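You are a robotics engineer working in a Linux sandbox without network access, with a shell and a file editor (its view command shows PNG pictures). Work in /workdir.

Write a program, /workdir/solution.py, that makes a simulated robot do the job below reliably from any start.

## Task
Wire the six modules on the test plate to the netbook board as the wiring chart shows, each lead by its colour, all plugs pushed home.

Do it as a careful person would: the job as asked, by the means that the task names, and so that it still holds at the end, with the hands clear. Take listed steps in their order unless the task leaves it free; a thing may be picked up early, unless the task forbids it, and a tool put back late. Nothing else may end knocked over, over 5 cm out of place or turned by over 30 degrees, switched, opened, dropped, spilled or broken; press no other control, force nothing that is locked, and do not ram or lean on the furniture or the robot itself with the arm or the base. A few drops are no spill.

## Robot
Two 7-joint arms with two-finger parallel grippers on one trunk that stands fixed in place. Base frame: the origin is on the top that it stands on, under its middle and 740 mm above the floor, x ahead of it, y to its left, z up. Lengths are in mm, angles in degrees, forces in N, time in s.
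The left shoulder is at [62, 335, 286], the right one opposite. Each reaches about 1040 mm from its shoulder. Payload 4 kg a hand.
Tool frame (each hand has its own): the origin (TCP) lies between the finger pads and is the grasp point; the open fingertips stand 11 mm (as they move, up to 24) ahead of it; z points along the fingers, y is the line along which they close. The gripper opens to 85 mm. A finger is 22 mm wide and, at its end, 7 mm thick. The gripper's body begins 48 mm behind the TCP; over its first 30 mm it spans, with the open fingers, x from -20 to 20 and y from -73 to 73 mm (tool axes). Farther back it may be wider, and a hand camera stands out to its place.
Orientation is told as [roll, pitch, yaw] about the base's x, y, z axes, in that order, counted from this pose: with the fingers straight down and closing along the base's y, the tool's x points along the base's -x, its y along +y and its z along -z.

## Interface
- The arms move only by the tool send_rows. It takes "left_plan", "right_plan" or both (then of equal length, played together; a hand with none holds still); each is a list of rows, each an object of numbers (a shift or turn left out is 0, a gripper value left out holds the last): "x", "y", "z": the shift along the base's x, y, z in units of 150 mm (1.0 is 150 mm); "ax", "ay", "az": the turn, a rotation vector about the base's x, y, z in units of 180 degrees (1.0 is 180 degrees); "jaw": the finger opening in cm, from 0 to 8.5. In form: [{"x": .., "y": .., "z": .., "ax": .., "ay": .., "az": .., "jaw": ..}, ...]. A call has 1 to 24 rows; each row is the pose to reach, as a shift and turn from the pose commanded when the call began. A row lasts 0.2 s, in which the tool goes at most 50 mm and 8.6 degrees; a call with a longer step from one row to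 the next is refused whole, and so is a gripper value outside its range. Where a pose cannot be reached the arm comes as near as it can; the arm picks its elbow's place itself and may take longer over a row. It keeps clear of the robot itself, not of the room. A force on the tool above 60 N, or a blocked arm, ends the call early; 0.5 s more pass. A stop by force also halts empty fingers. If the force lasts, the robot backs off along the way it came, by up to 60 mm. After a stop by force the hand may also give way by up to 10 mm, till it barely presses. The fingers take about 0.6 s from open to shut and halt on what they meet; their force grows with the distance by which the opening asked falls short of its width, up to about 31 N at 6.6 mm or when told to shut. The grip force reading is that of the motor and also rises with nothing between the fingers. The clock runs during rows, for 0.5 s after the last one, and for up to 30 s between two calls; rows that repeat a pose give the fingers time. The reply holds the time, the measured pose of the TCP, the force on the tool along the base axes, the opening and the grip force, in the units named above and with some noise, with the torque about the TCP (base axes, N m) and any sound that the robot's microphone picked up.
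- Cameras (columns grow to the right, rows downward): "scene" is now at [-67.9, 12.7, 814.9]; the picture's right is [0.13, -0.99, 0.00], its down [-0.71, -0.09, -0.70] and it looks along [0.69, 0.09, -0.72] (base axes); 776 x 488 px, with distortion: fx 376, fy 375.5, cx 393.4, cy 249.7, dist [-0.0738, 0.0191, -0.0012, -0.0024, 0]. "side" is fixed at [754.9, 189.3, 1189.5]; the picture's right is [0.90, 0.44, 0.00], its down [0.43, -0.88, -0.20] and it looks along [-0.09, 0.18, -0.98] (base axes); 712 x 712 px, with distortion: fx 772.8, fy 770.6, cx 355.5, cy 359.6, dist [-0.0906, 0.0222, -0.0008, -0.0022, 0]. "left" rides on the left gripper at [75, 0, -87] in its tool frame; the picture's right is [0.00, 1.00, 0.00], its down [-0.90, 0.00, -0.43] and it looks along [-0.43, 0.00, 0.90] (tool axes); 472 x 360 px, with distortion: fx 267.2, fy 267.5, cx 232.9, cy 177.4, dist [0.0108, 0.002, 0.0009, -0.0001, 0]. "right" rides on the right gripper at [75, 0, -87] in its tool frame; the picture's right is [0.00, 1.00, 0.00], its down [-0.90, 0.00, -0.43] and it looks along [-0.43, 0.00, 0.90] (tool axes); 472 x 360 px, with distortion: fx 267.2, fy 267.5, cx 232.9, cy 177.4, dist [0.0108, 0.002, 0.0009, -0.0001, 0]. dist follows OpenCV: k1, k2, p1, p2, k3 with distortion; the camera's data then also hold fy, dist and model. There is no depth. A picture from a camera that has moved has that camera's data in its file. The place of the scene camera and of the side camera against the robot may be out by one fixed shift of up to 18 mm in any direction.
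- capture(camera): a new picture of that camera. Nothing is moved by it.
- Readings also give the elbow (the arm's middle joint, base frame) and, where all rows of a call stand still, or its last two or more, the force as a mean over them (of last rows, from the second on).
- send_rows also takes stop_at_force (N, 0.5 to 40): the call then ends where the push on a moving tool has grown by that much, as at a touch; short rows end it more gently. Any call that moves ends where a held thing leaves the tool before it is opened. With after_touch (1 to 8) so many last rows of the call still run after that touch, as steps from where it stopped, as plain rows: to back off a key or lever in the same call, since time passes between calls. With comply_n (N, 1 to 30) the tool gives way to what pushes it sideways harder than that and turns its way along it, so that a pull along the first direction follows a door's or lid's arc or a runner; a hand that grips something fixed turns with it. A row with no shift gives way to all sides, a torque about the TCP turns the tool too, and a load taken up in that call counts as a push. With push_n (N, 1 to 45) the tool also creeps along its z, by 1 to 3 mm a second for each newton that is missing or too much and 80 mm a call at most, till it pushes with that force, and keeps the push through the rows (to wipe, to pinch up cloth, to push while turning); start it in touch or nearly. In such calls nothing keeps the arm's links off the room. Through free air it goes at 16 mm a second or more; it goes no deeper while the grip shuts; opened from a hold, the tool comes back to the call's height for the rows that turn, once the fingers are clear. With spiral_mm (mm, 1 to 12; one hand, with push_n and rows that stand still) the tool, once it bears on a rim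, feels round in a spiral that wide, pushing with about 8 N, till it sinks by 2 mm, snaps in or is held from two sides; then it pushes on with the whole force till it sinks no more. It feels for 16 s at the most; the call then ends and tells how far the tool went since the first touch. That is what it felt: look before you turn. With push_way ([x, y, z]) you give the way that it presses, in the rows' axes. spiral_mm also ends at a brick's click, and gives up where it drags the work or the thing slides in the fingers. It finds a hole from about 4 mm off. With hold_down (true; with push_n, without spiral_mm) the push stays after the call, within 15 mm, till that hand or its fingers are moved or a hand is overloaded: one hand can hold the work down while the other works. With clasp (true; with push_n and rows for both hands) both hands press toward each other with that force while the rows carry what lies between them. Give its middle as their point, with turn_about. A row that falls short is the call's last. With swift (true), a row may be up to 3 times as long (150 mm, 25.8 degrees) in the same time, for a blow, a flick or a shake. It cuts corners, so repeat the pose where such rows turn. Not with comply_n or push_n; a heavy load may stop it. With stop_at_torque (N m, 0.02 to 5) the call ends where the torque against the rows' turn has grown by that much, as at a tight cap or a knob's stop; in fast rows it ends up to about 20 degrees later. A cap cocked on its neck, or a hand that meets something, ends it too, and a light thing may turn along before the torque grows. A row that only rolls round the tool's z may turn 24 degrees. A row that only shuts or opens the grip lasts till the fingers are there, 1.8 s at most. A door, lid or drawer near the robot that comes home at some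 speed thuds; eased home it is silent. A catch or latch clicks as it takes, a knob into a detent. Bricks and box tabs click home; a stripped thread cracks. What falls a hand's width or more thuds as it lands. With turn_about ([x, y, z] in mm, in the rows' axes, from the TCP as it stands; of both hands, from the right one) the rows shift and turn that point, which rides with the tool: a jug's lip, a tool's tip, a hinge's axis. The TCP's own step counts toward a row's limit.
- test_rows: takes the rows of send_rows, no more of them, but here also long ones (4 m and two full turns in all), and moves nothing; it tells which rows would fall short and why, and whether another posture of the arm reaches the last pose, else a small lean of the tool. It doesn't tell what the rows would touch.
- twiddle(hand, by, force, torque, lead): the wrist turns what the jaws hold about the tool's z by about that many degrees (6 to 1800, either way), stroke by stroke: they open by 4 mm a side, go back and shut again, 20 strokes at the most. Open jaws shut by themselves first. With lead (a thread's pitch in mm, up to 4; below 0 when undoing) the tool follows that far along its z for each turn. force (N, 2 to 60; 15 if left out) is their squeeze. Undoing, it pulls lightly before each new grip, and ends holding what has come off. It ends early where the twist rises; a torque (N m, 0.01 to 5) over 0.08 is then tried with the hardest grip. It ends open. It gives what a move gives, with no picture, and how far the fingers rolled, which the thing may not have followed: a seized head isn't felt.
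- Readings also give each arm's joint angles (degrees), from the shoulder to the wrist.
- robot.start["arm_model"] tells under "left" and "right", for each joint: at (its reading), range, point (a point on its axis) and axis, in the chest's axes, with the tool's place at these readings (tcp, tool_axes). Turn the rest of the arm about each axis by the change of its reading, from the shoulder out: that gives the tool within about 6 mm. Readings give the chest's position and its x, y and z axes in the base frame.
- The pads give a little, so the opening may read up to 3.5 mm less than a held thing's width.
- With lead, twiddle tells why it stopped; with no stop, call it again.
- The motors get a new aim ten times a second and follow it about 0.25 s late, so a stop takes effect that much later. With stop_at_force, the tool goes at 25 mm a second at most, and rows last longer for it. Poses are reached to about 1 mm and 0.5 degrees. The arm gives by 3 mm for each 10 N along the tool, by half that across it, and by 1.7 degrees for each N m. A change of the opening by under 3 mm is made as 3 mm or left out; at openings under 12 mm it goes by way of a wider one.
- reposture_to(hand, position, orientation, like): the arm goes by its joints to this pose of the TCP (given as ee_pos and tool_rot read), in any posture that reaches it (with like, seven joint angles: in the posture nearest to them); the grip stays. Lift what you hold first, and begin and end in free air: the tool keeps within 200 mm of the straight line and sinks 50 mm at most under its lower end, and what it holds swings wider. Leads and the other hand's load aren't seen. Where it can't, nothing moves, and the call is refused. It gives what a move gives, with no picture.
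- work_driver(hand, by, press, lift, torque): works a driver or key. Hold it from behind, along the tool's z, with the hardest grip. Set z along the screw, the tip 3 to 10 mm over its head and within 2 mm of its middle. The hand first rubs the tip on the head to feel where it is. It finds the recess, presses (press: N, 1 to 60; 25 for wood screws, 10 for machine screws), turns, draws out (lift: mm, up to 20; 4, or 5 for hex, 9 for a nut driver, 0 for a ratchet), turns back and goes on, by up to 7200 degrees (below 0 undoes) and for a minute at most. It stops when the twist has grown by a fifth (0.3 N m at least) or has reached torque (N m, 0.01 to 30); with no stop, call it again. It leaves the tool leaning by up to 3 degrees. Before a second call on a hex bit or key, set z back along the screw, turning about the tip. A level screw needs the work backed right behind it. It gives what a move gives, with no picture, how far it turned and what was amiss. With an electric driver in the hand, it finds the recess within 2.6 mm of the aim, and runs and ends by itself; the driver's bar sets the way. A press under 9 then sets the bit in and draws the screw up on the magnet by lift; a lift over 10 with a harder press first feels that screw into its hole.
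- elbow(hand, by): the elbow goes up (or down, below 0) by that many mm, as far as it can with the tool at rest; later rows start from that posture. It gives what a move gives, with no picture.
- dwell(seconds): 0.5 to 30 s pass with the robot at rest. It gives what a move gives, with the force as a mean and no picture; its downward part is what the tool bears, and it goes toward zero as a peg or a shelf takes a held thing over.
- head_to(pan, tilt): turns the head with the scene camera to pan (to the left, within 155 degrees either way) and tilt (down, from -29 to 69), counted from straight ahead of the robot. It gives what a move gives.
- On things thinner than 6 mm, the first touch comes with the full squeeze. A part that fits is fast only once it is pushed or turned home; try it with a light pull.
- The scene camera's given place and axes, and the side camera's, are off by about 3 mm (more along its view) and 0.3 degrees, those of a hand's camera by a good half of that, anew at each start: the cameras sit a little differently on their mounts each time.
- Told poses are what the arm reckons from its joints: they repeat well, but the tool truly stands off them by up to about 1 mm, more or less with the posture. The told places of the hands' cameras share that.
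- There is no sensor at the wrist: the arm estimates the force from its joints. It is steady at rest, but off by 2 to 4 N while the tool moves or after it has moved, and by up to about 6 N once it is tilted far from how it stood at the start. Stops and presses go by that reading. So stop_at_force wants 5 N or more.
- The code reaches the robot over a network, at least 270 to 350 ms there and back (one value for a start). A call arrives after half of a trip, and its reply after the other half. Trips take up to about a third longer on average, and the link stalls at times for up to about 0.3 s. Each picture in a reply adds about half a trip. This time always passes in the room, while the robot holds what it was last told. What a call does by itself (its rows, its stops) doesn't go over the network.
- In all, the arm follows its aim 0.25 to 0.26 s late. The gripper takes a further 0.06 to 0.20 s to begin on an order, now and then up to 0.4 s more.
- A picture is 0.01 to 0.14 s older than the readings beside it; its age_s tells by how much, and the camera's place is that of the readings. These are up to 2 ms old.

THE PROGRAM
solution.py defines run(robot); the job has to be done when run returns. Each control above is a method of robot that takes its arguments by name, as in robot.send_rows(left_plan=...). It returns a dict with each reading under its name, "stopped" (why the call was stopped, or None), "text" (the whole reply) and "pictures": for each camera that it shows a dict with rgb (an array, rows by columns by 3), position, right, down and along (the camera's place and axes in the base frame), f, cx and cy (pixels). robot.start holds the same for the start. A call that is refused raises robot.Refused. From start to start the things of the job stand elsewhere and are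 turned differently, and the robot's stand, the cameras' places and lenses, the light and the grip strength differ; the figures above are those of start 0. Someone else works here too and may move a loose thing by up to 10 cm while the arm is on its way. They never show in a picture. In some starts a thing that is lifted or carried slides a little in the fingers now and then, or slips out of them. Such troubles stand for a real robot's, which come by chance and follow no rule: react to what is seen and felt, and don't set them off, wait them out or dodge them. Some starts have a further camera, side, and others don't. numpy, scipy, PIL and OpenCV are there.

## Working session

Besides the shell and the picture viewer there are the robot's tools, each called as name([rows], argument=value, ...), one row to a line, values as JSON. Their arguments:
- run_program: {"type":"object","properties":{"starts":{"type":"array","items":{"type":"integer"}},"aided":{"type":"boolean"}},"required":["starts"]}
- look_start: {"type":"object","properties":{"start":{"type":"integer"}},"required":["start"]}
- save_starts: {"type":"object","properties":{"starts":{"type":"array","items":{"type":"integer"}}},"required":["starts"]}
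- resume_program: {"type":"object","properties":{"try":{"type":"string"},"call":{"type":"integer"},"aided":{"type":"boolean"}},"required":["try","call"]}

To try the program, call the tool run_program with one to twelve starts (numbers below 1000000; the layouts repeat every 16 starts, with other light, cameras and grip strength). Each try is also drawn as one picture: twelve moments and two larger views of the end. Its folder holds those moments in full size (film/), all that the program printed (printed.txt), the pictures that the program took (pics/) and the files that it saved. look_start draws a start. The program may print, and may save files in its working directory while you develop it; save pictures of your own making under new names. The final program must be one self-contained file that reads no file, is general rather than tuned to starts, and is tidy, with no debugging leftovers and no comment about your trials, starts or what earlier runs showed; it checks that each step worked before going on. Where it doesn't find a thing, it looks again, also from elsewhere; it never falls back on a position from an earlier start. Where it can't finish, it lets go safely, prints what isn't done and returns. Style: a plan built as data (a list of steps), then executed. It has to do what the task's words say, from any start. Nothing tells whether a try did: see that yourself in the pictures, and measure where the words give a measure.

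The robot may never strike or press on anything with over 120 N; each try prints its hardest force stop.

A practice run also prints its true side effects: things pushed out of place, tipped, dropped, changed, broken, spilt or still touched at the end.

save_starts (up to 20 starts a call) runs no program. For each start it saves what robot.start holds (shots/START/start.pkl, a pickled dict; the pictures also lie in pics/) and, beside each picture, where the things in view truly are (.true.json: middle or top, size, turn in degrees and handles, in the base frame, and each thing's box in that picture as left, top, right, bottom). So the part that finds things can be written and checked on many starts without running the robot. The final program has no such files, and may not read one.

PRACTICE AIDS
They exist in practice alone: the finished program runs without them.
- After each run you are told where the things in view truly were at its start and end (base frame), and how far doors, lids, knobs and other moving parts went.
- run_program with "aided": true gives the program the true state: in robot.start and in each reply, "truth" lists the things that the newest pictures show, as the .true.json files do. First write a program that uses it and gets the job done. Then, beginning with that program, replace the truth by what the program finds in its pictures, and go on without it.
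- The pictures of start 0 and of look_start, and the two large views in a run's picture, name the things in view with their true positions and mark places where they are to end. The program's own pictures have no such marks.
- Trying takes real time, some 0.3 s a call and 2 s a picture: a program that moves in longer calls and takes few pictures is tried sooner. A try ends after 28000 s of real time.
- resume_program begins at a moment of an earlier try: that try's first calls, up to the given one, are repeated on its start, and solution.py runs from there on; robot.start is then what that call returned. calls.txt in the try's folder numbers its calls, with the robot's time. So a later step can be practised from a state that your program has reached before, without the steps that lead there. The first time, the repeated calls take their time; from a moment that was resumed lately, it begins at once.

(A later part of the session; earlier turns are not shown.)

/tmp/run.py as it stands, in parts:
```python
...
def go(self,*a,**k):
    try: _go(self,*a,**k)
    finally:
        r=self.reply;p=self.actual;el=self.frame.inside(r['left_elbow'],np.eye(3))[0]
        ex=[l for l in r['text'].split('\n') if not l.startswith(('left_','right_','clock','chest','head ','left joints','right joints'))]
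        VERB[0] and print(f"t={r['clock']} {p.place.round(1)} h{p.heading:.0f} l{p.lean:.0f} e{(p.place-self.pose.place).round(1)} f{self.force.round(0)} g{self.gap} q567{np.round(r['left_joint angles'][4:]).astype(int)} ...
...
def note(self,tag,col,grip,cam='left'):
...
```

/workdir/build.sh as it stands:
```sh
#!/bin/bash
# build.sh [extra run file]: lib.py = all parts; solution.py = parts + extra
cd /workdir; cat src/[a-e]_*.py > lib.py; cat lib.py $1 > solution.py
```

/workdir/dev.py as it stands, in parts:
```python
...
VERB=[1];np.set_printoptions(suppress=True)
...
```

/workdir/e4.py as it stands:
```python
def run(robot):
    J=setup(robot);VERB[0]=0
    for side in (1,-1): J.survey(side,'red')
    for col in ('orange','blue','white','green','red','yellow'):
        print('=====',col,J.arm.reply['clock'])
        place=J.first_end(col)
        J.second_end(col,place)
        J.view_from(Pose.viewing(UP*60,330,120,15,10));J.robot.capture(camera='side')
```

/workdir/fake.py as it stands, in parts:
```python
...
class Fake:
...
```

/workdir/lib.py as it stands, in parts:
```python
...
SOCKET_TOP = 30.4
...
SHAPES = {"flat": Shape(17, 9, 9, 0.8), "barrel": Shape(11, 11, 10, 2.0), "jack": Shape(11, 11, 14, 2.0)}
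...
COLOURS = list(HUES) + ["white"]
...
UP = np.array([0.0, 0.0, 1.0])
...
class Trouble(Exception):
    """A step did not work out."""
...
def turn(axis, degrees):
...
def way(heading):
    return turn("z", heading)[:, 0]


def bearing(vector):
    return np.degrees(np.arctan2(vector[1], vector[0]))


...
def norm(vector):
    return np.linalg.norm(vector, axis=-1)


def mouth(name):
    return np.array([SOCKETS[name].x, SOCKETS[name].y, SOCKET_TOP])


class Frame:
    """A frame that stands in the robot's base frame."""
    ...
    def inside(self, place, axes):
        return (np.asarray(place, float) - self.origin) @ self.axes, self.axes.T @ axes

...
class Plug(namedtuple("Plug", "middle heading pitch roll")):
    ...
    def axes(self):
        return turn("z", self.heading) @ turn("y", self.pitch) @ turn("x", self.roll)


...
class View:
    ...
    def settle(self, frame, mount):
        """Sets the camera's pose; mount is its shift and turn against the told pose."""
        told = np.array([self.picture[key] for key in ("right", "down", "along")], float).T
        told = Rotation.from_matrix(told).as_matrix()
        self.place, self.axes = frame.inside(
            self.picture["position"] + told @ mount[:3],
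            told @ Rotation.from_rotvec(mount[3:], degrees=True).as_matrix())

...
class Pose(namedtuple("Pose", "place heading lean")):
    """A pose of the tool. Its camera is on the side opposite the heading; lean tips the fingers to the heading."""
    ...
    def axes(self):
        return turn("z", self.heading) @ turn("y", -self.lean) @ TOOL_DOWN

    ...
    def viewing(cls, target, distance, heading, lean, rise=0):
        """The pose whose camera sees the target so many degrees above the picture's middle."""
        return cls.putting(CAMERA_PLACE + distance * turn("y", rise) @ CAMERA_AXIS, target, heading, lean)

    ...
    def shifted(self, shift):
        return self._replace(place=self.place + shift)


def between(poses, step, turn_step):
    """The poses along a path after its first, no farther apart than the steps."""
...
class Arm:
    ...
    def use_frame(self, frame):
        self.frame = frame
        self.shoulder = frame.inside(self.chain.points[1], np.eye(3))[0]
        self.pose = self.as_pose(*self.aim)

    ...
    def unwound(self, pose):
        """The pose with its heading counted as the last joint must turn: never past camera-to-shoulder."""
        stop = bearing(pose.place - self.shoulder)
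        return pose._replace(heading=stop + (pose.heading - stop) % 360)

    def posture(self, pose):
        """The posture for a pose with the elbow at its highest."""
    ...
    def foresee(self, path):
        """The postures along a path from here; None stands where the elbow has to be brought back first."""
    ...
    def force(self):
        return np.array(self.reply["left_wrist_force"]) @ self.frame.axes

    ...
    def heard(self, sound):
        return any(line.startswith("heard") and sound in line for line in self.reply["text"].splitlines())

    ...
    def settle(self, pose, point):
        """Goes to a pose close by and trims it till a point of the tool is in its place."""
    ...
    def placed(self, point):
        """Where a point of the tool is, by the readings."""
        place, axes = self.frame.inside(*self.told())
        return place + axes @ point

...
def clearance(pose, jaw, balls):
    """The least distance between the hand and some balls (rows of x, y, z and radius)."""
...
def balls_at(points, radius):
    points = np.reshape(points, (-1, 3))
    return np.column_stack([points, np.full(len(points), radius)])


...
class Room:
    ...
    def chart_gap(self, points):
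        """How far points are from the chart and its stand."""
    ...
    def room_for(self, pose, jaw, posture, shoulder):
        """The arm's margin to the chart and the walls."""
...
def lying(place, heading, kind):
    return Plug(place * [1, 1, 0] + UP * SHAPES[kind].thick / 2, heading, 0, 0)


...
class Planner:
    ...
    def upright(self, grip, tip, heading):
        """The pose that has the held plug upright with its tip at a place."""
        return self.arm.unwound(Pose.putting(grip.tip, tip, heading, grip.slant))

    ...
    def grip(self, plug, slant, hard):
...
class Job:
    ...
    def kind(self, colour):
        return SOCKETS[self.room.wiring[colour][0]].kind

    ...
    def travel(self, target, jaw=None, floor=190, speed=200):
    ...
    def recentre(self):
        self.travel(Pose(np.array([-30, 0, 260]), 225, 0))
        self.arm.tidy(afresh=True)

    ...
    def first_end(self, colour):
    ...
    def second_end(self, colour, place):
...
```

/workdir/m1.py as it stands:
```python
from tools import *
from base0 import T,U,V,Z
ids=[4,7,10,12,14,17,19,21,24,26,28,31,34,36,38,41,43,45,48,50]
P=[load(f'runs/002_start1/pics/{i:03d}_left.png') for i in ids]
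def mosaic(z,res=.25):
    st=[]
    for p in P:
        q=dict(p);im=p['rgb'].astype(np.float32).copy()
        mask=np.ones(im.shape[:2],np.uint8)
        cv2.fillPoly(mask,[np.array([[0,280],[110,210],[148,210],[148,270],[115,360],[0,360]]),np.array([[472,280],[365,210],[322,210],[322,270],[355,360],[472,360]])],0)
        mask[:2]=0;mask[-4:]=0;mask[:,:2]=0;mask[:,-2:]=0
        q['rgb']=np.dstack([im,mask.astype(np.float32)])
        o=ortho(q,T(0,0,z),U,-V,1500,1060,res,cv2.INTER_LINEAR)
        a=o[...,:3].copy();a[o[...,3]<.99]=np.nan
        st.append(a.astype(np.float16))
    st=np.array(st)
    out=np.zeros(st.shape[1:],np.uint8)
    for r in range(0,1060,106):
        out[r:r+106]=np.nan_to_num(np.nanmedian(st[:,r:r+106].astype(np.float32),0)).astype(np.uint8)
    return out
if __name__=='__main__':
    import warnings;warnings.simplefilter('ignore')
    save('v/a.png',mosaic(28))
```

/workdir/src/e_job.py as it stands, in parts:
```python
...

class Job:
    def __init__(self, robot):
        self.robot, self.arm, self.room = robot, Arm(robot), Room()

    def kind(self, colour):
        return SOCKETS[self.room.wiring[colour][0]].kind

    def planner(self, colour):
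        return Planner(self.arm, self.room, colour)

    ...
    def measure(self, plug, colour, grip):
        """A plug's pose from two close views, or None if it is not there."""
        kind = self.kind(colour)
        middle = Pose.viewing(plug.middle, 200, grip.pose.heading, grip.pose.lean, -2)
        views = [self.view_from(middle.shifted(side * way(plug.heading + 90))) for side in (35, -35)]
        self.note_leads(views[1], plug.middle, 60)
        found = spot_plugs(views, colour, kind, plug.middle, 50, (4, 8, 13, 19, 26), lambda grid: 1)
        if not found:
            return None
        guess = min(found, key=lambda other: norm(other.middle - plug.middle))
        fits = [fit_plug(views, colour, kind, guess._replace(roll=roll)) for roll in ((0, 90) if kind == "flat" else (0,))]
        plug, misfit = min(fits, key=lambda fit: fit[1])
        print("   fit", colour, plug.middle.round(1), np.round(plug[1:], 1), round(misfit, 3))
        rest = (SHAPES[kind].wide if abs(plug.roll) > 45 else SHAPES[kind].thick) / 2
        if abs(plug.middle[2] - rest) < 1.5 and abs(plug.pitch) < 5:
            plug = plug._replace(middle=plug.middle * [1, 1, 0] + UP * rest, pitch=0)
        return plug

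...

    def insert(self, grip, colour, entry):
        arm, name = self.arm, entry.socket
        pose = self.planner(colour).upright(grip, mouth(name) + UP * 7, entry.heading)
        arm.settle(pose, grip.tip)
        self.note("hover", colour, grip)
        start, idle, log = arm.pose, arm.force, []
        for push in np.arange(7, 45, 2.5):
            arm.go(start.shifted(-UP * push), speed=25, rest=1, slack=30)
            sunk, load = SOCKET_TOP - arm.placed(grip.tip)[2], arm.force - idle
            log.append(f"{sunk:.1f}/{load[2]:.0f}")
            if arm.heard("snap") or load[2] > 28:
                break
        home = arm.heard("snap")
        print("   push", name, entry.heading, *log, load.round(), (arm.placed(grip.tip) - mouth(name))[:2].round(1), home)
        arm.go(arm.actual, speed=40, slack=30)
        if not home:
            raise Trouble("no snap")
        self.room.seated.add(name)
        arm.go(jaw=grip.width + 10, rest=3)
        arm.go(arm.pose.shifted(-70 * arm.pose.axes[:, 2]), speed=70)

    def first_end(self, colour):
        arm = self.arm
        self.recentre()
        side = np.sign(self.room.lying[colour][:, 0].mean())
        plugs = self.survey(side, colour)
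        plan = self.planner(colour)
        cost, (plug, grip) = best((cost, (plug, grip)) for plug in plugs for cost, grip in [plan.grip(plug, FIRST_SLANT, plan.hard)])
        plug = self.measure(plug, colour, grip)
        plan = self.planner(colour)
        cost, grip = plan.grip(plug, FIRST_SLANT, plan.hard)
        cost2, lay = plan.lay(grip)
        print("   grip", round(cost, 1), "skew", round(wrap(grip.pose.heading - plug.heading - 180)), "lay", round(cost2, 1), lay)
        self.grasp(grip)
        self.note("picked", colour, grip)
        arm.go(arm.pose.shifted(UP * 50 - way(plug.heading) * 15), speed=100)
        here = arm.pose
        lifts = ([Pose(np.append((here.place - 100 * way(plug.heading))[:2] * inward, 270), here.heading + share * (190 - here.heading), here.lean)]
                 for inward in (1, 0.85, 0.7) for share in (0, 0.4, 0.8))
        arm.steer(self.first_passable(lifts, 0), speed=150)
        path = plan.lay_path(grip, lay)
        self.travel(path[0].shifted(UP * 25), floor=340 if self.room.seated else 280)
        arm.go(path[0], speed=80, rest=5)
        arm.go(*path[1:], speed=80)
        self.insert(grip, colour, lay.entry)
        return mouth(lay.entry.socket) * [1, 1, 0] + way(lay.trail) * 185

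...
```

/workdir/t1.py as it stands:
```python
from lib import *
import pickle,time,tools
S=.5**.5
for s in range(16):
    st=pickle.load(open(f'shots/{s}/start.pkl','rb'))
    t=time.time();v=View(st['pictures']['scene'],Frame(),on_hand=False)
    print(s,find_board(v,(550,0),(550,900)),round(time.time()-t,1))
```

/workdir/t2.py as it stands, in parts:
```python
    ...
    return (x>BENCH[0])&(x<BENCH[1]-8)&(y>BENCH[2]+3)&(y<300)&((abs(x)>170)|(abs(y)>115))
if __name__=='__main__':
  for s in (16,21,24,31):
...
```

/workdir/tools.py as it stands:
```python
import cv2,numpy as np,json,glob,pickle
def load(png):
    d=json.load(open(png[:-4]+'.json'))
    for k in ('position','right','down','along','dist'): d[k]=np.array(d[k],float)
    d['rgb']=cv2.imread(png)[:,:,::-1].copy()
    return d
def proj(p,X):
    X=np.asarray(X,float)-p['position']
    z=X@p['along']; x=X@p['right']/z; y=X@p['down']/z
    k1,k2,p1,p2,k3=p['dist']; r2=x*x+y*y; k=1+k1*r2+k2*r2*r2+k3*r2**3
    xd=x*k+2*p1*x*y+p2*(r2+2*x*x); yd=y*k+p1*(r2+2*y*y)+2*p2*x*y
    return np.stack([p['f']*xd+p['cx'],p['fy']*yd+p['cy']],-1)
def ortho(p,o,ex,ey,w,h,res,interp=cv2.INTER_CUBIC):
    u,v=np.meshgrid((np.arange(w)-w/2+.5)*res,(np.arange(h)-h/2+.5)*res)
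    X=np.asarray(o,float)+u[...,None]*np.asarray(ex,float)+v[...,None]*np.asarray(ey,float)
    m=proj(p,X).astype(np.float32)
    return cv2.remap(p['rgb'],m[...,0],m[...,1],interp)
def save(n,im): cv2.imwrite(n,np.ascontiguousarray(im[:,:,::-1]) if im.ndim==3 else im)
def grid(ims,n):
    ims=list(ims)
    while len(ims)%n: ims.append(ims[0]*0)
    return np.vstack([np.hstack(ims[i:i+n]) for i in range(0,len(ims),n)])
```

run_program(starts=[1], aided=true)

```text
start 1: the program crashed; ended at 200 s after 125 calls; force stops 0; side effects: orange test lead a is still touched; picture: runs/016_start1/film.png
truly, at the start (base frame, mm): white lead middle [830.0, 602.0, 2.0]; white plug middle [899.0, 490.0, 5.0], turned 32.0 degrees; white plug middle [760.0, 714.0, 5.0], turned 32.0 degrees; green lead middle [368.0, 246.0, 2.0]; green plug middle [470.0, 159.0, 6.0], turned 50.0 degrees; green plug middle [265.0, 332.0, 6.0], turned 50.0 degrees; blue lead middle [774.0, 559.0, 2.0]; blue plug middle [868.0, 467.0, 5.0], turned 46.0 degrees; blue plug middle [680.0, 650.0, 5.0], turned 46.0 degrees; yellow lead middle [489.0, 249.0, 2.0]; yellow plug middle [578.0, 152.0, 6.0], turned 43.0 degrees; yellow plug middle [399.0, 346.0, 6.0], turned 43.0 degrees; orange lead middle [406.0, 256.0, 2.0]; orange plug middle [505.0, 169.0, 5.0], turned 49.0 degrees; orange plug middle [306.0, 342.0, 5.0], turned 49.0 degrees; red lead middle [730.0, 660.0, 2.0]
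truly, at the end (base frame, mm): white lead middle [830.0, 602.0, 2.0]; white plug middle [899.0, 490.0, 5.0], turned 32.0 degrees; white plug middle [760.0, 714.0, 5.0], turned 32.0 degrees; green lead middle [368.0, 246.0, 2.0]; green plug middle [470.0, 159.0, 6.0], turned 50.0 degrees; green plug middle [265.0, 332.0, 6.0], turned 50.0 degrees; blue lead middle [774.0, 559.0, 2.0]; blue plug middle [868.0, 467.0, 5.0], turned 46.0 degrees; blue plug middle [680.0, 650.0, 5.0], turned 46.0 degrees; yellow lead middle [489.0, 249.0, 2.0]; yellow plug middle [578.0, 152.0, 6.0], turned 43.0 degrees; yellow plug middle [399.0, 346.0, 6.0], turned 43.0 degrees; orange lead middle [716.0, 409.0, 59.0]; orange plug middle [689.0, 375.0, 39.0], turned -135.0 degrees; orange plug middle [695.0, 465.0, 38.0], turned 45.0 degrees; red lead middle [730.0, 660.0, 2.0]
 78 -86] sw-2 
TIDY 21.4 23.8 [ -6.  34.  -2.  68.   1.  78. -86.] [ 10.  35.  28.  69. -16.  80. -73.] [-0.4 -0.3 -0.1]
[-13.5 206.5   1. ] {'red': ('CHARGER', 'B'), 'orange': ('DRIVE', 'F'), 'yellow': ('FAN', 'A'), 'green': ('SPEAKER', 'E'), 'blue': ('TOUCHPAD', 'C'), 'white': ('CAMERA', 'D')}
t=26.5 [-50.8 -56.4 161.1] h270 l-15 e[-0.8 -0.5 -0.7] f[1. 0. 0.] g85.2 q567[ -19   87 -126] sw32 
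t=28.9 [ 49.7  -7.3 173.6] h270 l5 e[-0.3  0.3  0.6] f[-0.  0.  0.] g85.2 q567[ -30   73 -107] sw25 
t=31.4 [ -0.4  53.4 163.2] h270 l30 e[-0.4  0.1  0.3] f[ 1.  1. -2.] g85.2 q567[-52  54 -71] sw11 
t=36.0 [-56.3  -0.6 162.3] h180 l-15 e[-0.4 -0.6  0.5] f[ 0.  1. -1.] g85.2 q567[  1  43 -46] sw10 
t=39.6 [-36.4  15.3 169.3] h113 l-4 e[0.1 0.3 0. ] f[ 0.  0. -1.] g85.2 q567[ 2 57 27] sw-5 
TIDY 39.6 42.2 [-11.  35.  -7.  85.   2.  57.  27.] [ 11.  36.  29.  86. -22.  60.  46.] [ 0.  -0.   0.3]
t=43.8 [-30.2  19.4 171.6] h90 l0 e[-0.2 -0.6 -0.2] f[ 0.  1. -0.] g85.2 q567[-16  64  64] sw15 
t=48.0 [ 16.6  -0.  171.8] h180 l15 e[-0.7 -0.  -0.4] f[-1.  0. -0.] g85.2 q567[-37  97 -17] sw33 
FRAME [624.45 394.15  -0.76] [ 0.01 -0.02 45.07] [-0.36 -0.11  1.26 -0.27 -0.03 -0.01]
===== orange 62.0
   fit orange [-261.5  183.9    6.2] [93.9  3.6 -0.9] 0.037
   grip 0.9 skew 10 lay 3.2 Lay(entry=Entry(socket='DRIVE', heading=270), trail=290, overshoot=35)
   NOTE picked [-0.3  0.5 -1.2] tilt 90 yaw 15
   NOTE hover [-0.6  0.  -0.9] tilt 4 yaw 0
   push DRIVE 270 0.2/1 2.3/2 3.2/4 3.9/6 4.7/9 5.8/12 7.2/13 9.9/12 [-5.  5. 12.] [0.2 0.7] True
   fit orange [ 132.1 -195.2    7. ] [-79.6   8.1   1.8] 0.095
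   grip 0.8 skew 0 slant 32 Entry(socket='F', heading=270)
   NOTE picked [-0.3  0.2  2.1] tilt 88 yaw 9
   NOTE over [-0.5  0.2  1.8] tilt 9 yaw -180
   NOTE hover [-0.3  0.4  1.9] tilt 9 yaw -180
   push F 270 -1.0/3 -1.1/6 -1.0/10 -1.0/13 3.5/11 3.5/15 3.6/18 3.5/23 5.9/22 6.1/26 6.1/29 [-9.  6. 29.] [ 0.2 -1.4] False
Traceback (most recent call last):
  File "solution.py", line 1185, in run
    J.second_end(col,place)
    ~~~~~~~~~~~~^^^^^^^^^^^
  File "solution.py", line 1134, in second_end
    self.insert(grip, colour, entry)
    ~~~~~~~~~~~^^^^^^^^^^^^^^^^^^^^^
  File "solution.py", line 1077, in insert
    raise Trouble("no snap")
<run_path>.Trouble: no snap
```

```bash
cd /workdir
python3 - <<'EOF'
s=open('src/e_job.py').read()
a=s.index("    def insert(");b=s.index("    def first_end")
s=s[:a]+'''    def press(self, grip, most):
        """Pushes the held plug down till it snaps in or stalls; tells whether it snapped and how far it sank under load."""
        arm = self.arm
        idle, touched, load, log = arm.force[2], None, 0, []
        while load < most and arm.placed(grip.tip)[2] > SOCKET_TOP - 22:
            arm.go(arm.pose.shifted(-UP * 2.5), speed=25, slack=40)
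            height, load = arm.placed(grip.tip)[2], arm.force[2] - idle
            log.append(f"{SOCKET_TOP - height:.1f}/{load:.0f}")
            if touched is None and load > 3:
                touched = height
            if arm.heard("snap") or (load > 14 and most < 35 and touched - height < 1):
                break
        snapped = arm.heard("snap")
        print("   push", *log, arm.force.round(), arm.placed(grip.tip)[:2].round(1), snapped)
        arm.go(arm.actual, speed=40, slack=40)
        return snapped or arm.heard("snap"), (touched or height) - height

    def insert(self, grip, colour, entry):
        arm, plan = self.arm, self.planner(colour)
        for ahead, aside in SEARCH:
            aim = mouth(entry.socket) + ahead * way(entry.heading) + aside * way(entry.heading + 90)
            arm.settle(plan.upright(grip, aim + UP * 7, entry.heading), grip.tip)
            self.note("hover", colour, grip)
            home, sunk = self.press(grip, 26)
            if not home and sunk > 2.5:
                arm.go(jaw=grip.width + 10, rest=3)
                arm.settle(plan.upright(grip, mouth(entry.socket) + UP * (arm.placed(grip.tip)[2] - SOCKET_TOP + 1), entry.heading), grip.tip)
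                arm.go(jaw=0, rest=4)
                home, _ = self.press(grip, 45)
            if home:
                break
            arm.go(arm.pose.shifted(UP * 8), speed=40)
        else:
            raise Trouble("no snap")
        self.room.seated.add(entry.socket)
        arm.go(jaw=grip.width + 10, rest=3)
        arm.go(arm.pose.shifted(-70 * arm.pose.axes[:, 2]), speed=70)

'''+s[b:]
s=s.replace('''class Job:''','''SEARCH = ((0, 0), (2, 0), (-2, 0), (4, 0), (-4, 0), (0, 2), (0, -2))     # where the tip is tried, off the socket's middle


class Job:''')
s=s.replace("abs(plug.middle[2] - rest) < 1.5 and abs(plug.pitch) < 5:","abs(plug.middle[2] - rest) < 3.5 and abs(plug.pitch) < 12:")
open('src/e_job.py','w').write(s)
EOF
cat dev.py e4.py > /tmp/run.py; ./build.sh /tmp/run.py
```

```text
(no output)
```

run_program(starts=[1], aided=true)

```text
start 1: the program crashed; ended at 94 s after 59 calls; force stops 0; side effects: orange test lead b is still touched; picture: runs/017_start1/film.png
truly, at the start (base frame, mm): white lead middle [830.0, 602.0, 2.0]; white plug middle [899.0, 490.0, 5.0], turned 32.0 degrees; white plug middle [760.0, 714.0, 5.0], turned 32.0 degrees; green lead middle [368.0, 246.0, 2.0]; green plug middle [470.0, 159.0, 6.0], turned 50.0 degrees; green plug middle [265.0, 332.0, 6.0], turned 50.0 degrees; blue lead middle [774.0, 559.0, 2.0]; blue plug middle [868.0, 467.0, 5.0], turned 46.0 degrees; blue plug middle [680.0, 650.0, 5.0], turned 46.0 degrees; yellow lead middle [489.0, 249.0, 2.0]; yellow plug middle [578.0, 152.0, 6.0], turned 43.0 degrees; yellow plug middle [399.0, 346.0, 6.0], turned 43.0 degrees; orange lead middle [406.0, 256.0, 2.0]; orange plug middle [505.0, 169.0, 5.0], turned 49.0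 degrees; orange plug middle [306.0, 342.0, 5.0], turned 49.0 degrees; red lead middle [730.0, 660.0, 2.0]
truly, at the end (base frame, mm): white lead middle [830.0, 602.0, 2.0]; white plug middle [899.0, 490.0, 5.0], turned 32.0 degrees; white plug middle [760.0, 714.0, 5.0], turned 32.0 degrees; green lead middle [368.0, 246.0, 2.0]; green plug middle [470.0, 159.0, 6.0], turned 50.0 degrees; green plug middle [265.0, 332.0, 6.0], turned 50.0 degrees; blue lead middle [774.0, 559.0, 2.0]; blue plug middle [868.0, 467.0, 5.0], turned 46.0 degrees; blue plug middle [680.0, 650.0, 5.0], turned 46.0 degrees; yellow lead middle [491.0, 251.0, 2.0]; yellow plug middle [577.0, 152.0, 6.0], turned 41.0 degrees; yellow plug middle [399.0, 346.0, 6.0], turned 45.0 degrees; orange lead middle [444.0, 209.0, 167.0]; orange plug middle [474.0, 183.0, 42.0], turned 38.0 degrees; orange plug middle [393.0, 268.0, 252.0], turned 38.0 degrees; red lead middle [730.0, 660.0, 2.0]
q567[   8   98 -132] sw-2 
t=10.0 [-59.3  85.3 275.5] h270 l-58 e[0.7 0.3 0.5] f[-2. -0.  1.] g85.2 q567[  24  118 -129] sw17 
t=20.4 [-29.3   0.1 260. ] h225 l-0 e[0.7 0.1 0. ] f[ 1.  0. -2.] g85.2 q567[  1  78 -86] sw-1 
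TIDY 20.4 22.8 [ -5.  34.  -1.  67.   1.  78. -86.] [ 10.  36.  28.  68. -16.  80. -74.] [ 0.  -0.4 -0.7]
[-13.5 206.5   1. ] {'red': ('CHARGER', 'B'), 'orange': ('DRIVE', 'F'), 'yellow': ('FAN', 'A'), 'green': ('SPEAKER', 'E'), 'blue': ('TOUCHPAD', 'C'), 'white': ('CAMERA', 'D')}
t=25.5 [-50.9 -56.  161.5] h270 l-15 e[-0.9 -0.1 -0.3] f[ 1.  0. -1.] g85.2 q567[ -19   86 -125] sw31 
t=28.0 [ 49.9  -7.6 173.4] h270 l5 e[-0.1 -0.   0.4] f[ 1.  0. -1.] g85.2 q567[ -30   73 -107] sw24 
t=30.6 [  0.3  53.7 162.7] h270 l30 e[ 0.3  0.4 -0.2] f[ 1. -1.  0.] g85.2 q567[-52  54 -71] sw11 
t=34.9 [-56.4  -0.2 162.3] h180 l-15 e[-0.5 -0.2  0.5] f[ 1.  1. -1.] g85.2 q567[  1  43 -46] sw10 
t=38.6 [-36.5  15.4 169.4] h112 l-4 e[0.  0.4 0.1] f[-0.  0. -1.] g85.2 q567[ 3 57 27] sw-5 
TIDY 38.6 41.1 [-11.  34.  -7.  85.   3.  57.  27.] [ 11.  36.  30.  86. -22.  60.  46.] [-0.3  0.3 -0.2]
t=42.7 [-30.5  20.  171.4] h90 l-0 e[-0.5  0.  -0.4] f[0. 1. 0.] g85.2 q567[-16  64  64] sw15 
t=46.9 [ 17.   -0.  171.7] h180 l15 e[-0.3 -0.  -0.5] f[ 0.  1. -0.] g85.2 q567[-37  97 -17] sw33 
FRAME [624.5  394.08  -0.24] [-0.02 -0.03 45.04] [-0.44  0.06  1.04 -0.27 -0.03 -0.  ]
===== orange 60.6
   fit orange [-261.6  183.5    5.9] [93.8  3.3 -0.8] 0.037
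   grip 3.9 skew -10 lay 3.2 Lay(entry=Entry(socket='DRIVE', heading=270), trail=290, overshoot=35)
   NOTE picked [0.8 0.2 1.9] tilt 90 yaw -7
Traceback (most recent call last):
  File "solution.py", line 1204, in run
    place=J.first_end(col)
  File "solution.py", line 1122, in first_end
    self.travel(path[0].shifted(UP * 25), floor=340 if self.room.seated else 280)
    ~~~~~~~~~~~^^^^^^^^^^^^^^^^^^^^^^^^^^^^^^^^^^^^^^^^^^^^^^^^^^^^^^^^^^^^^^^^^^
  File "solution.py", line 963, in travel
    *high, target = self.first_passable(self.routes(target, floor), arm.jaw if jaw is None else jaw)
                    ~~~~~~~~~~~~~~~~~~~^^^^^^^^^^^^^^^^^^^^^^^^^^^^^^^^^^^^^^^^^^^^^^^^^^^^^^^^^^^^^
  File "solution.py", line 935, in first_passable
    raise Trouble("no clear way")
<run_path>.Trouble: no clear way
```

```bash
cd /workdir && python3 - <<'EOF'
import json,glob
d=json.load(open(glob.glob('shots/1/pics/*side.true.json')[0]));print(str(d)[:700])
for i in range(16): print(i,[f.split('/')[-1] for f in glob.glob(f'shots/{i}/pics/*.true.json')])
EOF
```

```text
{'time_s': 0.0, 'things': [{'name': 'white lead', 'centre': [830.0, 602.0, 2.0], 'corners': [[773.0, 693.0, 5.0], [886.0, 511.0, 5.0], [886.0, 511.0, 5.0], [773.0, 693.0, 5.0]], 'top_z': 5.0, 'box': [450, 222, 508, 324]}, {'name': 'white plug', 'centre': [899.0, 490.0, 5.0], 'size': [17.0, 9.0, 35.0], 'yaw': 32.0, 'tilt': 90, 'foot_top_z': [0.0, 9.0], 'box': [506, 322, 524, 347]}, {'name': 'white plug', 'centre': [760.0, 714.0, 5.0], 'size': [17.0, 9.0, 35.0], 'yaw': 32.0, 'tilt': 90, 'foot_top_z': [0.0, 9.0], 'box': [436, 203, 452, 224]}, {'name': 'green lead', 'centre': [368.0, 246.0, 2.0], 'corners': [[286.0, 315.0, 6.0], [286.0, 315.0, 6.0], [449.0, 177.0, 6.0], [449.0, 177.0, 6.0]], 'to
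0 ['000_side.true.json', '000_scene.true.json', '000_right.true.json', '000_left.true.json']
1 ['000_side.true.json', '000_scene.true.json', '000_right.true.json', '000_left.true.json']
2 ['000_side.true.json', '000_scene.true.json', '000_right.true.json', '000_left.true.json']
3 ['000_side.true.json', '000_scene.true.json', '000_right.true.json', '000_left.true.json']
4 ['000_side.true.json', '000_scene.true.json', '000_right.true.json', '000_left.true.json']
5 ['000_side.true.json', '000_scene.true.json', '000_right.true.json', '000_left.true.json']
6 ['000_side.true.json', '000_scene.true.json', '000_right.true.json', '000_left.true.json']
7 ['000_side.true.json', '000_scene.true.json', '000_right.true.json', '000_left.true.json']
8 ['000_side.true.json', '000_scene.true.json', '000_right.true.json', '000_left.true.json']
9 ['000_side.true.json', '000_scene.true.json', '000_right.true.json', '000_left.true.json']
10 ['000_side.true.json', '000_scene.true.json', '000_right.true.json', '000_left.true.json']
11 ['000_side.true.json', '000_scene.true.json', '000_right.true.json', '000_left.true.json']
12 ['000_side.true.json', '000_scene.true.json', '000_right.true.json', '000_left.true.json']
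13 ['000_side.true.json', '000_scene.true.json', '000_right.true.json', '000_left.true.json']
14 ['000_side.true.json', '000_scene.true.json', '000_right.true.json', '000_left.true.json']
15 ['000_side.true.json', '000_scene.true.json', '000_right.true.json', '000_left.true.json']
```

```bash
cd /workdir && cat > m5.py <<'EOF'
# builds layouts.pkl: chart pose + both plugs of every lead, for the offline planner test
from lib import *
import json,pickle
fr=Frame((624.49,394.13,-.2),turn('z',45.06));out={}
for n in range(16):
    st=pickle.load(open(f'shots/{n}/start.pkl','rb'));T=json.load(open(f'shots/{n}/pics/000_side.true.json'))['things']+json.load(open(f'shots/{n}/pics/000_scene.true.json'))['things']
    L={}
    for c in COLOURS:
        ps=[]
        for t in T:
            if t['name']==c+' plug':
                p=fr.inside(t['centre'],np.eye(3))[0]
                if all(norm(p-q)>5 for q in ps): ps.append(p)
        lead=[t for t in T if t['name']==c+' lead']
        if len(ps)<2 and lead:
            m=fr.inside(lead[0]['centre'],np.eye(3))[0];C=fr.inside(lead[0]['corners'],np.eye(3))[0];d=max((a-b for a in C for b in C),key=norm);d=d/norm(d)
            ps=[m+132*d,m-132*d]
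        L[c]=sorted(ps,key=lambda p:p[1])
    out[n]=L;print(n,{c[0]:[tuple(p[:2].round().astype(int).tolist()) for p in v] for c,v in L.items()})
print(set(t['name'] for t in T))
pickle.dump(out,open('layouts.pkl','wb'))
EOF
python3 m5.py; grep -n "chart" m1.py m2.py m3.py t1.py | head
```

```text
0 {'r': [(284, -57), (331, 203)], 'o': [(-336, -132), (-236, 110)], 'y': [(-213, -92), (-166, 167)], 'g': [(-293, -34), (-238, 228)], 'b': [(233, -92), (210, 169)], 'w': [(248, -148), (283, 113)]}
1 {'r': [(242, -17), (283, 243)], 'o': [(-244, -74), (-262, 189)], 'y': [(-204, -138), (-193, 126)], 'g': [(-276, -57), (-298, 211)], 'b': [(224, -121), (220, 141)], 'w': [(262, -127), (322, 130)]}
2 {'r': [(344, -114), (298, 146)], 'o': [(-250, -94), (-289, 166)], 'y': [(-206, -37), (-260, 222)], 'g': [(-317, -31), (-311, 237)], 'b': [(227, -82), (170, 175)], 'w': [(272, -142), (250, 120)]}
3 {'r': [(337, -109), (344, 154)], 'o': [(-201, -139), (-258, 118)], 'y': [(-220, -82), (-222, 182)], 'g': [(-324, -111), (-314, 156)], 'b': [(198, -45), (217, 217)], 'w': [(258, -125), (255, 138)]}
4 {'r': [(332, -115), (326, 149)], 'o': [(-323, -125), (-272, 132)], 'y': [(-216, -102), (-174, 157)], 'g': [(-287, -47), (-272, 221)], 'b': [(235, -81), (168, 173)], 'w': [(264, -161), (255, 101)]}
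5 {'r': [(313, -60), (284, 203)], 'o': [(-255, -120), (-269, 143)], 'y': [(-208, -120), (-210, 144)], 'g': [(-278, -27), (-316, 238)], 'b': [(212, -74), (250, 187)], 'w': [(275, -156), (276, 108)]}
6 {'r': [(322, -105), (345, 158)], 'o': [(-259, -153), (-256, 109)], 'y': [(-194, -154), (-218, 108)], 'g': [(-336, -139), (-320, 129)], 'b': [(241, -29), (191, 229)], 'w': [(273, -87), (302, 175)]}
7 {'r': [(357, -66), (303, 192)], 'o': [(-249, -86), (-230, 177)], 'y': [(-209, -154), (-198, 109)], 'g': [(-335, -55), (-293, 210)], 'b': [(207, -96), (239, 165)], 'w': [(324, -162), (252, 91)]}
8 {'r': [(304, -41), (275, 222)], 'o': [(-310, -139), (-256, 118)], 'y': [(-208, -130), (-191, 133)], 'g': [(-361, -134), (-302, 128)], 'b': [(246, -118), (213, 142)], 'w': [(263, -61), (219, 198)]}
9 {'r': [(313, -141), (351, 121)], 'o': [(-290, -144), (-243, 114)], 'y': [(-215, -163), (-203, 100)], 'g': [(-232, -56), (-265, 209)], 'b': [(241, -76), (256, 180)], 'w': [(257, -143), (254, 120)]}
10 {'r': [(319, -22), (259, 235)], 'o': [(-237, -117), (-251, 145)], 'y': [(-193, -114), (-218, 149)], 'g': [(-298, -21), (-301, 247)], 'b': [(225, -115), (225, 147)], 'w': [(263, -152), (268, 111)]}
11 {'r': [(290, -130), (288, 134)], 'o': [(-262, -146), (-234, 116)], 'y': [(-196, -85), (-195, 178)], 'g': [(-278, -50), (-228, 214)], 'b': [(210, -122), (210, 141)], 'w': [(253, -156), (256, 107)]}
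12 {'r': [(330, -136), (337, 128)], 'o': [(-178, -156), (-259, 94)], 'y': [(-200, -22), (-247, 237)], 'g': [(-296, -104), (-333, 161)], 'b': [(205, -122), (225, 140)], 'w': [(278, -133), (260, 130)]}
13 {'r': [(282, -20), (338, 239)], 'o': [(-252, -115), (-302, 143)], 'y': [(-214, -56), (-280, 200)], 'g': [(-307, -40), (-320, 227)], 'b': [(203, -16), (259, 242)], 'w': [(258, -93), (306, 166)]}
14 {'r': [(333, -62), (291, 198)], 'o': [(-271, -150), (-251, 112)], 'y': [(-201, -122), (-217, 140)], 'g': [(-305, -140), (-329, 127)], 'b': [(238, -4), (203, 258)], 'w': [(262, -139), (254, 125)]}
15 {'r': [(254, -79), (337, 171)], 'o': [(-305, -142), (-270, 119)], 'y': [(-223, -85), (-190, 175)], 'g': [(-285, -83), (-290, 184)], 'b': [(200, -105), (169, 157)], 'w': [(246, -122), (275, 139)]}
{'yellow plug', 'green lead', 'green plug', 'white lead', 'blue plug', 'white plug', 'red lead', 'yellow lead', 'orange plug', 'orange lead', 'blue lead'}
```

```bash
cd /workdir && cat > sim.py <<'EOF'
# offline dry run of the planning and routing over the layouts, with stand-ins for vision and contact
from fake import *
import sys,time,traceback,io,contextlib
exec(open('dev.py').read());VERB[0]=0
Job.note=lambda *a,**k:None
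LAY=pickle.load(open('layouts.pkl','rb'))
class Sim(Job):
    def view_from(s,pose): s.travel(pose,jaw=85)
    def note_leads(s,*a): s.room.lying={c:np.vstack([balls_at(np.linspace(v[0].middle,v[1].middle,40)*[1,1,.4],2)]+[balls_at([p.middle+way(p.heading)*k for k in (-8,0,8)],SHAPES[s.kind(c)].wide/2) for p in v]) for c,v in s.plugs.items() if len(v)==2}
    def measure(s,plug,colour,grip):
        middle = Pose.viewing(plug.middle, 200, grip.pose.heading, grip.pose.lean, -2)
        for side in (35,-35): s.view_from(middle.shifted(side * way(plug.heading + 90)))
        return plug
    def grasp(s,grip):
        s.travel(grip.pose.shifted(UP*30),jaw=grip.jaw,floor=0,speed=120);s.arm.go(grip.pose,speed=70);s.arm.jaw=0
    def press(s,grip,most): s.arm.go(s.arm.pose.shifted(-UP*16));return True,5
import lib
def one(n,seed):
    rng=np.random.default_rng(seed*100+n);r=Fake(n);J=Sim(r);arm=J.arm;arm.use_frame(Frame((624.49,394.13,-.2),turn('z',45.06)))
    J.room.wiring={'red': ('CHARGER', 'B'), 'orange': ('DRIVE', 'F'), 'yellow': ('FAN', 'A'), 'green': ('SPEAKER', 'E'), 'blue': ('TOUCHPAD', 'C'), 'white': ('CAMERA','D')}
    J.plugs={c:[lying(a,bearing(a-b),J.kind(c)),lying(b,bearing(b-a),J.kind(c))] for c,(a,b) in LAY[n].items()}
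    tips=np.array([p.middle+way(p.heading)*20 for v in J.plugs.values() for p in v])
    while 1:
        J.room.chart=np.array([rng.uniform(-90,110),rng.uniform(184,300),rng.uniform(-15,15)])
        if J.room.chart_gap(tips).min()>5 and J.room.chart[1]-abs(np.sin(np.radians(J.room.chart[2])))*210>165: break
    lib.spot_plugs=lambda v,c,k,m,h,*a:[p for p in J.plugs[c] if (abs(p.middle-m)[:2]<h).all()]
    arm.go(arm.pose.shifted(UP * max(320 - arm.pose.place[2], 0)));arm.go(arm.unwound(Pose(np.array([-30, 20, 320]), 270, -10)));J.recentre();J.note_leads()
    print('chart',J.room.chart.round())
    for col in ('orange','blue','white','green','red','yellow'):
        print('==',col);place=J.first_end(col);S=[mouth(k) for k in J.room.wiring[col] if k in J.room.seated][0]
        J.plugs[col]=[lying(place+rng.normal(0,7,3),bearing(place-S)+rng.normal(0,12),J.kind(col))];J.note_leads()
        J.second_end(col,place)
    return r.t
if __name__=='__main__':
  seed=int(sys.argv[1])
  for n in map(int,sys.argv[2:]):
    f=io.StringIO();t=time.time()
    try:
        with contextlib.redirect_stdout(f): T=one(n,seed)
        res=f'ok {T:.0f}s cpu {time.time()-t:.0f}'
    except Exception as e:
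        res='FAIL '+repr(e)+' '+' < '.join(f'{x.name}:{x.lineno}' for x in traceback.extract_tb(e.__traceback__)[::-1][:4])
    L=[l for l in f.getvalue().split('\n') if 'dev' not in l and l]
    open(f'/tmp/sim{n}.txt','w').write(f.getvalue())
    print(n,res,'' if res[0]=='o' else L[0]+' '+[l for l in L if '==' in l][-1]+L[-1][:120],flush=True)
EOF
./build.sh /dev/null; export OMP_NUM_THREADS=1; (python3 sim.py 0 0 1 2 3 4 5 6 7 > /tmp/a.txt & python3 sim.py 0 8 9 10 11 12 13 14 15 > /tmp/b.txt; wait); cat /tmp/a.txt /tmp/b.txt
```

```text
0 FAIL Trouble('no clear way') first_passable:935 < travel:963 < view_from:8 < measure:12 chart [ 31. 269.   1.] == orange== orange
1 FAIL Trouble('no clear way') first_passable:935 < travel:963 < first_end:1122 < one:30 chart [ 12. 294. -11.] == orange   grip 0.0 skew 0 lay 3.3 Lay(entry=Entry(socket='DRIVE', heading=270), trail=290, overshoot=35)
2 FAIL Trouble('no clear way') first_passable:935 < travel:963 < first_end:1122 < one:30 chart [-38. 219.   9.] == orange   grip 1.0 skew 0 lay 3.2 Lay(entry=Entry(socket='DRIVE', heading=270), trail=290, overshoot=35)
3 FAIL Trouble('no clear way') first_passable:935 < travel:963 < view_from:8 < measure:12 chart [  6. 203.   7.] == orange== orange
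4 FAIL Trouble('no clear way') first_passable:935 < travel:963 < first_end:1122 < one:30 chart [ 99. 243.  14.] == orange   grip 0.0 skew 0 lay 3.2 Lay(entry=Entry(socket='DRIVE', heading=270), trail=290, overshoot=35)
5 FAIL Trouble('no clear way') first_passable:935 < travel:963 < first_end:1122 < one:30 chart [ 71. 278.   0.] == orange   grip 0.0 skew 0 lay 3.2 Lay(entry=Entry(socket='DRIVE', heading=270), trail=290, overshoot=35)
6 FAIL Trouble('no clear way') first_passable:935 < travel:963 < view_from:8 < look_near:1030 chart [-15. 299.   4.] == blue   grip 0.0 skew 0 lay 2.2 Lay(entry=Entry(socket='C', heading=90), trail=90, overshoot=0)
7 FAIL Trouble('no clear way') first_passable:935 < travel:963 < first_end:1122 < one:30 chart [ 35. 288.   8.] == orange   grip 0.0 skew 0 lay 3.2 Lay(entry=Entry(socket='DRIVE', heading=270), trail=290, overshoot=35)
8 FAIL Trouble('no clear way') first_passable:935 < travel:963 < view_from:8 < look_near:1030 chart [-25. 299.  -5.] == blue   grip 0.0 skew 0 lay 2.2 Lay(entry=Entry(socket='C', heading=90), trail=90, overshoot=0)
9 FAIL Trouble('no clear way') first_passable:935 < travel:963 < first_end:1122 < one:30 chart [ 84. 217.   3.] == green   grip 0.0 skew 0 lay 5.0 Lay(entry=Entry(socket='SPEAKER', heading=225), trail=210, overshoot=0)
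10 FAIL Trouble('no clear way') first_passable:935 < travel:963 < view_from:8 < measure:12 chart [-60. 243. -11.] == orange== orange
11 FAIL Trouble('no clear way') first_passable:935 < travel:963 < first_end:1122 < one:30 chart [ 34. 227.   0.] == blue   grip 1.7 skew 0 lay 2.9 Lay(entry=Entry(socket='C', heading=90), trail=60, overshoot=0)
12 FAIL Trouble('no clear way') first_passable:935 < travel:963 < view_from:8 < measure:12 chart [-40. 294.  -9.] == orange== orange
13 FAIL Trouble('no clear way') first_passable:935 < travel:963 < first_end:1122 < one:30 chart [ 83. 283.   9.] == orange   grip 2.0 skew -20 lay 3.2 Lay(entry=Entry(socket='DRIVE', heading=270), trail=290, overshoot=35)
14 FAIL Trouble('no clear way') first_passable:935 < travel:963 < first_end:1122 < one:30 chart [ 95. 271.  14.] == orange   grip 0.0 skew 0 lay 3.2 Lay(entry=Entry(socket='DRIVE', heading=270), trail=290, overshoot=35)
15 FAIL Trouble('no clear way') first_passable:935 < travel:963 < view_from:8 < look_near:1030 chart [ 49. 279.  -5.] == blue   grip 11.5 skew -30 lay 2.2 Lay(entry=Entry(socket='C', heading=90), trail=90, overshoot=0)
```

```bash
cd /workdir && cat > why.py <<'EOF'
from sim import *
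def passable(self,poses,jaw,spare=8):
    ok=Job.passable(self,poses,jaw,spare)
    hard, cables = self.room.hard(), self.room.cables()
    def margins(pose, posture): return np.array([posture.margin + spare, self.room.room_for(pose, jaw, posture, self.arm.shoulder),clearance(pose, jaw, hard), clearance(pose, jaw, cables)])
    f=lambda p:f'{p.place.round()} h{p.heading:.0f} l{p.lean:.0f}'
    if ok: LOG.clear();return ok
    ends = [margins(pose, self.arm.posture(pose)) for pose in (self.arm.pose, poses[-1])];least = np.minimum(np.min(ends, 0) - [1, 2, 1, 15], spare)
    if not LOG: LOG.append(f'from {f(self.arm.pose)} {ends[0].round()} to {f(poses[-1])} {ends[1].round()}')
    for pose,po in self.arm.foresee(between([self.arm.pose,*poses],25,7)):
        if po is None:
            if pose.place[2]<=110: LOG.append('  low tidy '+f(pose));break
        elif (margins(pose,po)<least).any(): LOG.append(f'  {len(poses)} {f(pose)} {margins(pose,po).round()} an{self.arm.posture(pose).margin:.0f}');break
    return ok
Sim.passable=passable;LOG=[]
for n in sys.argv[2:]:
    try:
        with contextlib.redirect_stdout(io.StringIO()): one(int(n),int(sys.argv[1]))
    except Trouble: print(n,*LOG[:7],sep='\n')
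    LOG.clear()
EOF
python3 why.py 0 0 1 6 9 11
```

```text
0
from [-278.  -83.   67.] h67 l-58 [ 79. 137.  50.  50.] to [-343.  -56.   67.] h67 l-58 [ 12. 140.  13.  50.]
  1 [-300.  -74.   67.] h67 l-58 [  0. 146.  38.  50.] an48
  3 [-343.  -56.  141.] h67 l-58 [  7. 160.  50.  50.] an-1
  5 [-343.  -56.  141.] h67 l-58 [  7. 160.  50.  50.] an-1
  5 [-343.  -56.  141.] h67 l-58 [  7. 159.  50.  50.] an-1
  7 [-343.  -56.  141.] h67 l-58 [  7. 157.  50.  50.] an-1
  5 [-343.  -56.  141.] h67 l-58 [  0. 134.  50.  50.] an-1
1
from [-253.   57.  270.] h274 l-58 [-26. 162.  50.  50.] to [ 150. -118.  246.] h270 l32 [ 25. 124.  50.  50.]
  3 [-232.   52.  272.] h274 l-58 [-32. 170.  50.  50.] an-40
  5 [-232.   52.  272.] h274 l-58 [-32. 170.  50.  50.] an-40
  5 [-232.   52.  272.] h274 l-58 [-32. 170.  50.  50.] an-40
  7 [-232.   52.  272.] h274 l-58 [-32. 170.  50.  50.] an-40
  5 [-232.   52.  272.] h274 l-58 [-32. 170.  50.  50.] an-40
  7 [-232.   52.  272.] h274 l-58 [-32. 170.  50.  50.] an-40
6
from [-32. -56. 119.] h90 l32 [ 16. 161.  41.  10.] to [-32. 122. 182.] h270 l-20 [157. 125.  50.  50.]
  3 [-16. -28. 190.] h90 l32 [  8. 172.  50.  37.] an-0
  5 [-16. -28. 190.] h90 l32 [  8. 172.  50.  37.] an-0
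  5 [-16. -28. 190.] h90 l32 [  8. 172.  50.  37.] an-0
  7 [-16. -28. 190.] h90 l32 [  8. 172.  50.  37.] an-0
  5 [-16. -28. 190.] h90 l32 [  8. 172.  50.  37.] an-0
  7 [-16. -28. 190.] h90 l32 [  8. 172.  50.  37.] an-0
9
from [-249.   78.  270.] h277 l-58 [-17. 159.  50.  50.] to [-243.  -77.  251.] h225 l32 [201. 114.  50.  50.]
  3 [-228.   72.  282.] h277 l-58 [-30. 170.  50.  50.] an-38
  5 [-228.   72.  282.] h277 l-58 [-30. 170.  50.  50.] an-38
  5 [-228.   72.  282.] h277 l-58 [-30. 170.  50.  50.] an-38
  7 [-228.   72.  282.] h277 l-58 [-30. 170.  50.  50.] an-38
  5 [-228.   72.  282.] h277 l-58 [-30. 170.  50.  50.] an-38
  7 [-228.   72.  282.] h277 l-58 [-30. 170.  50.  50.] an-38
11
from [210.  10. 270.] h90 l-58 [59. 92. 50. 50.] to [ 58. 137. 246.] h90 l32 [ 58. 134.  50.  50.]
  3 [ 71.  55. 340.] h90 l11 [  7. 144.  50.  50.] an-1
  5 [119.  39. 340.] h90 l-3 [ -2. 129.  50.  50.] an-10
  5 [ 74.  54. 340.] h90 l11 [  3. 143.  50.  50.] an-5
  7 [119.  39. 340.] h90 l-3 [ -1. 129.  50.  50.] an-9
  5 [169.  23. 340.] h90 l-25 [  7. 117.  50.  50.] an-1
  7 [119.  39. 340.] h90 l-5 [  3. 129.  50.  50.] an-5
```

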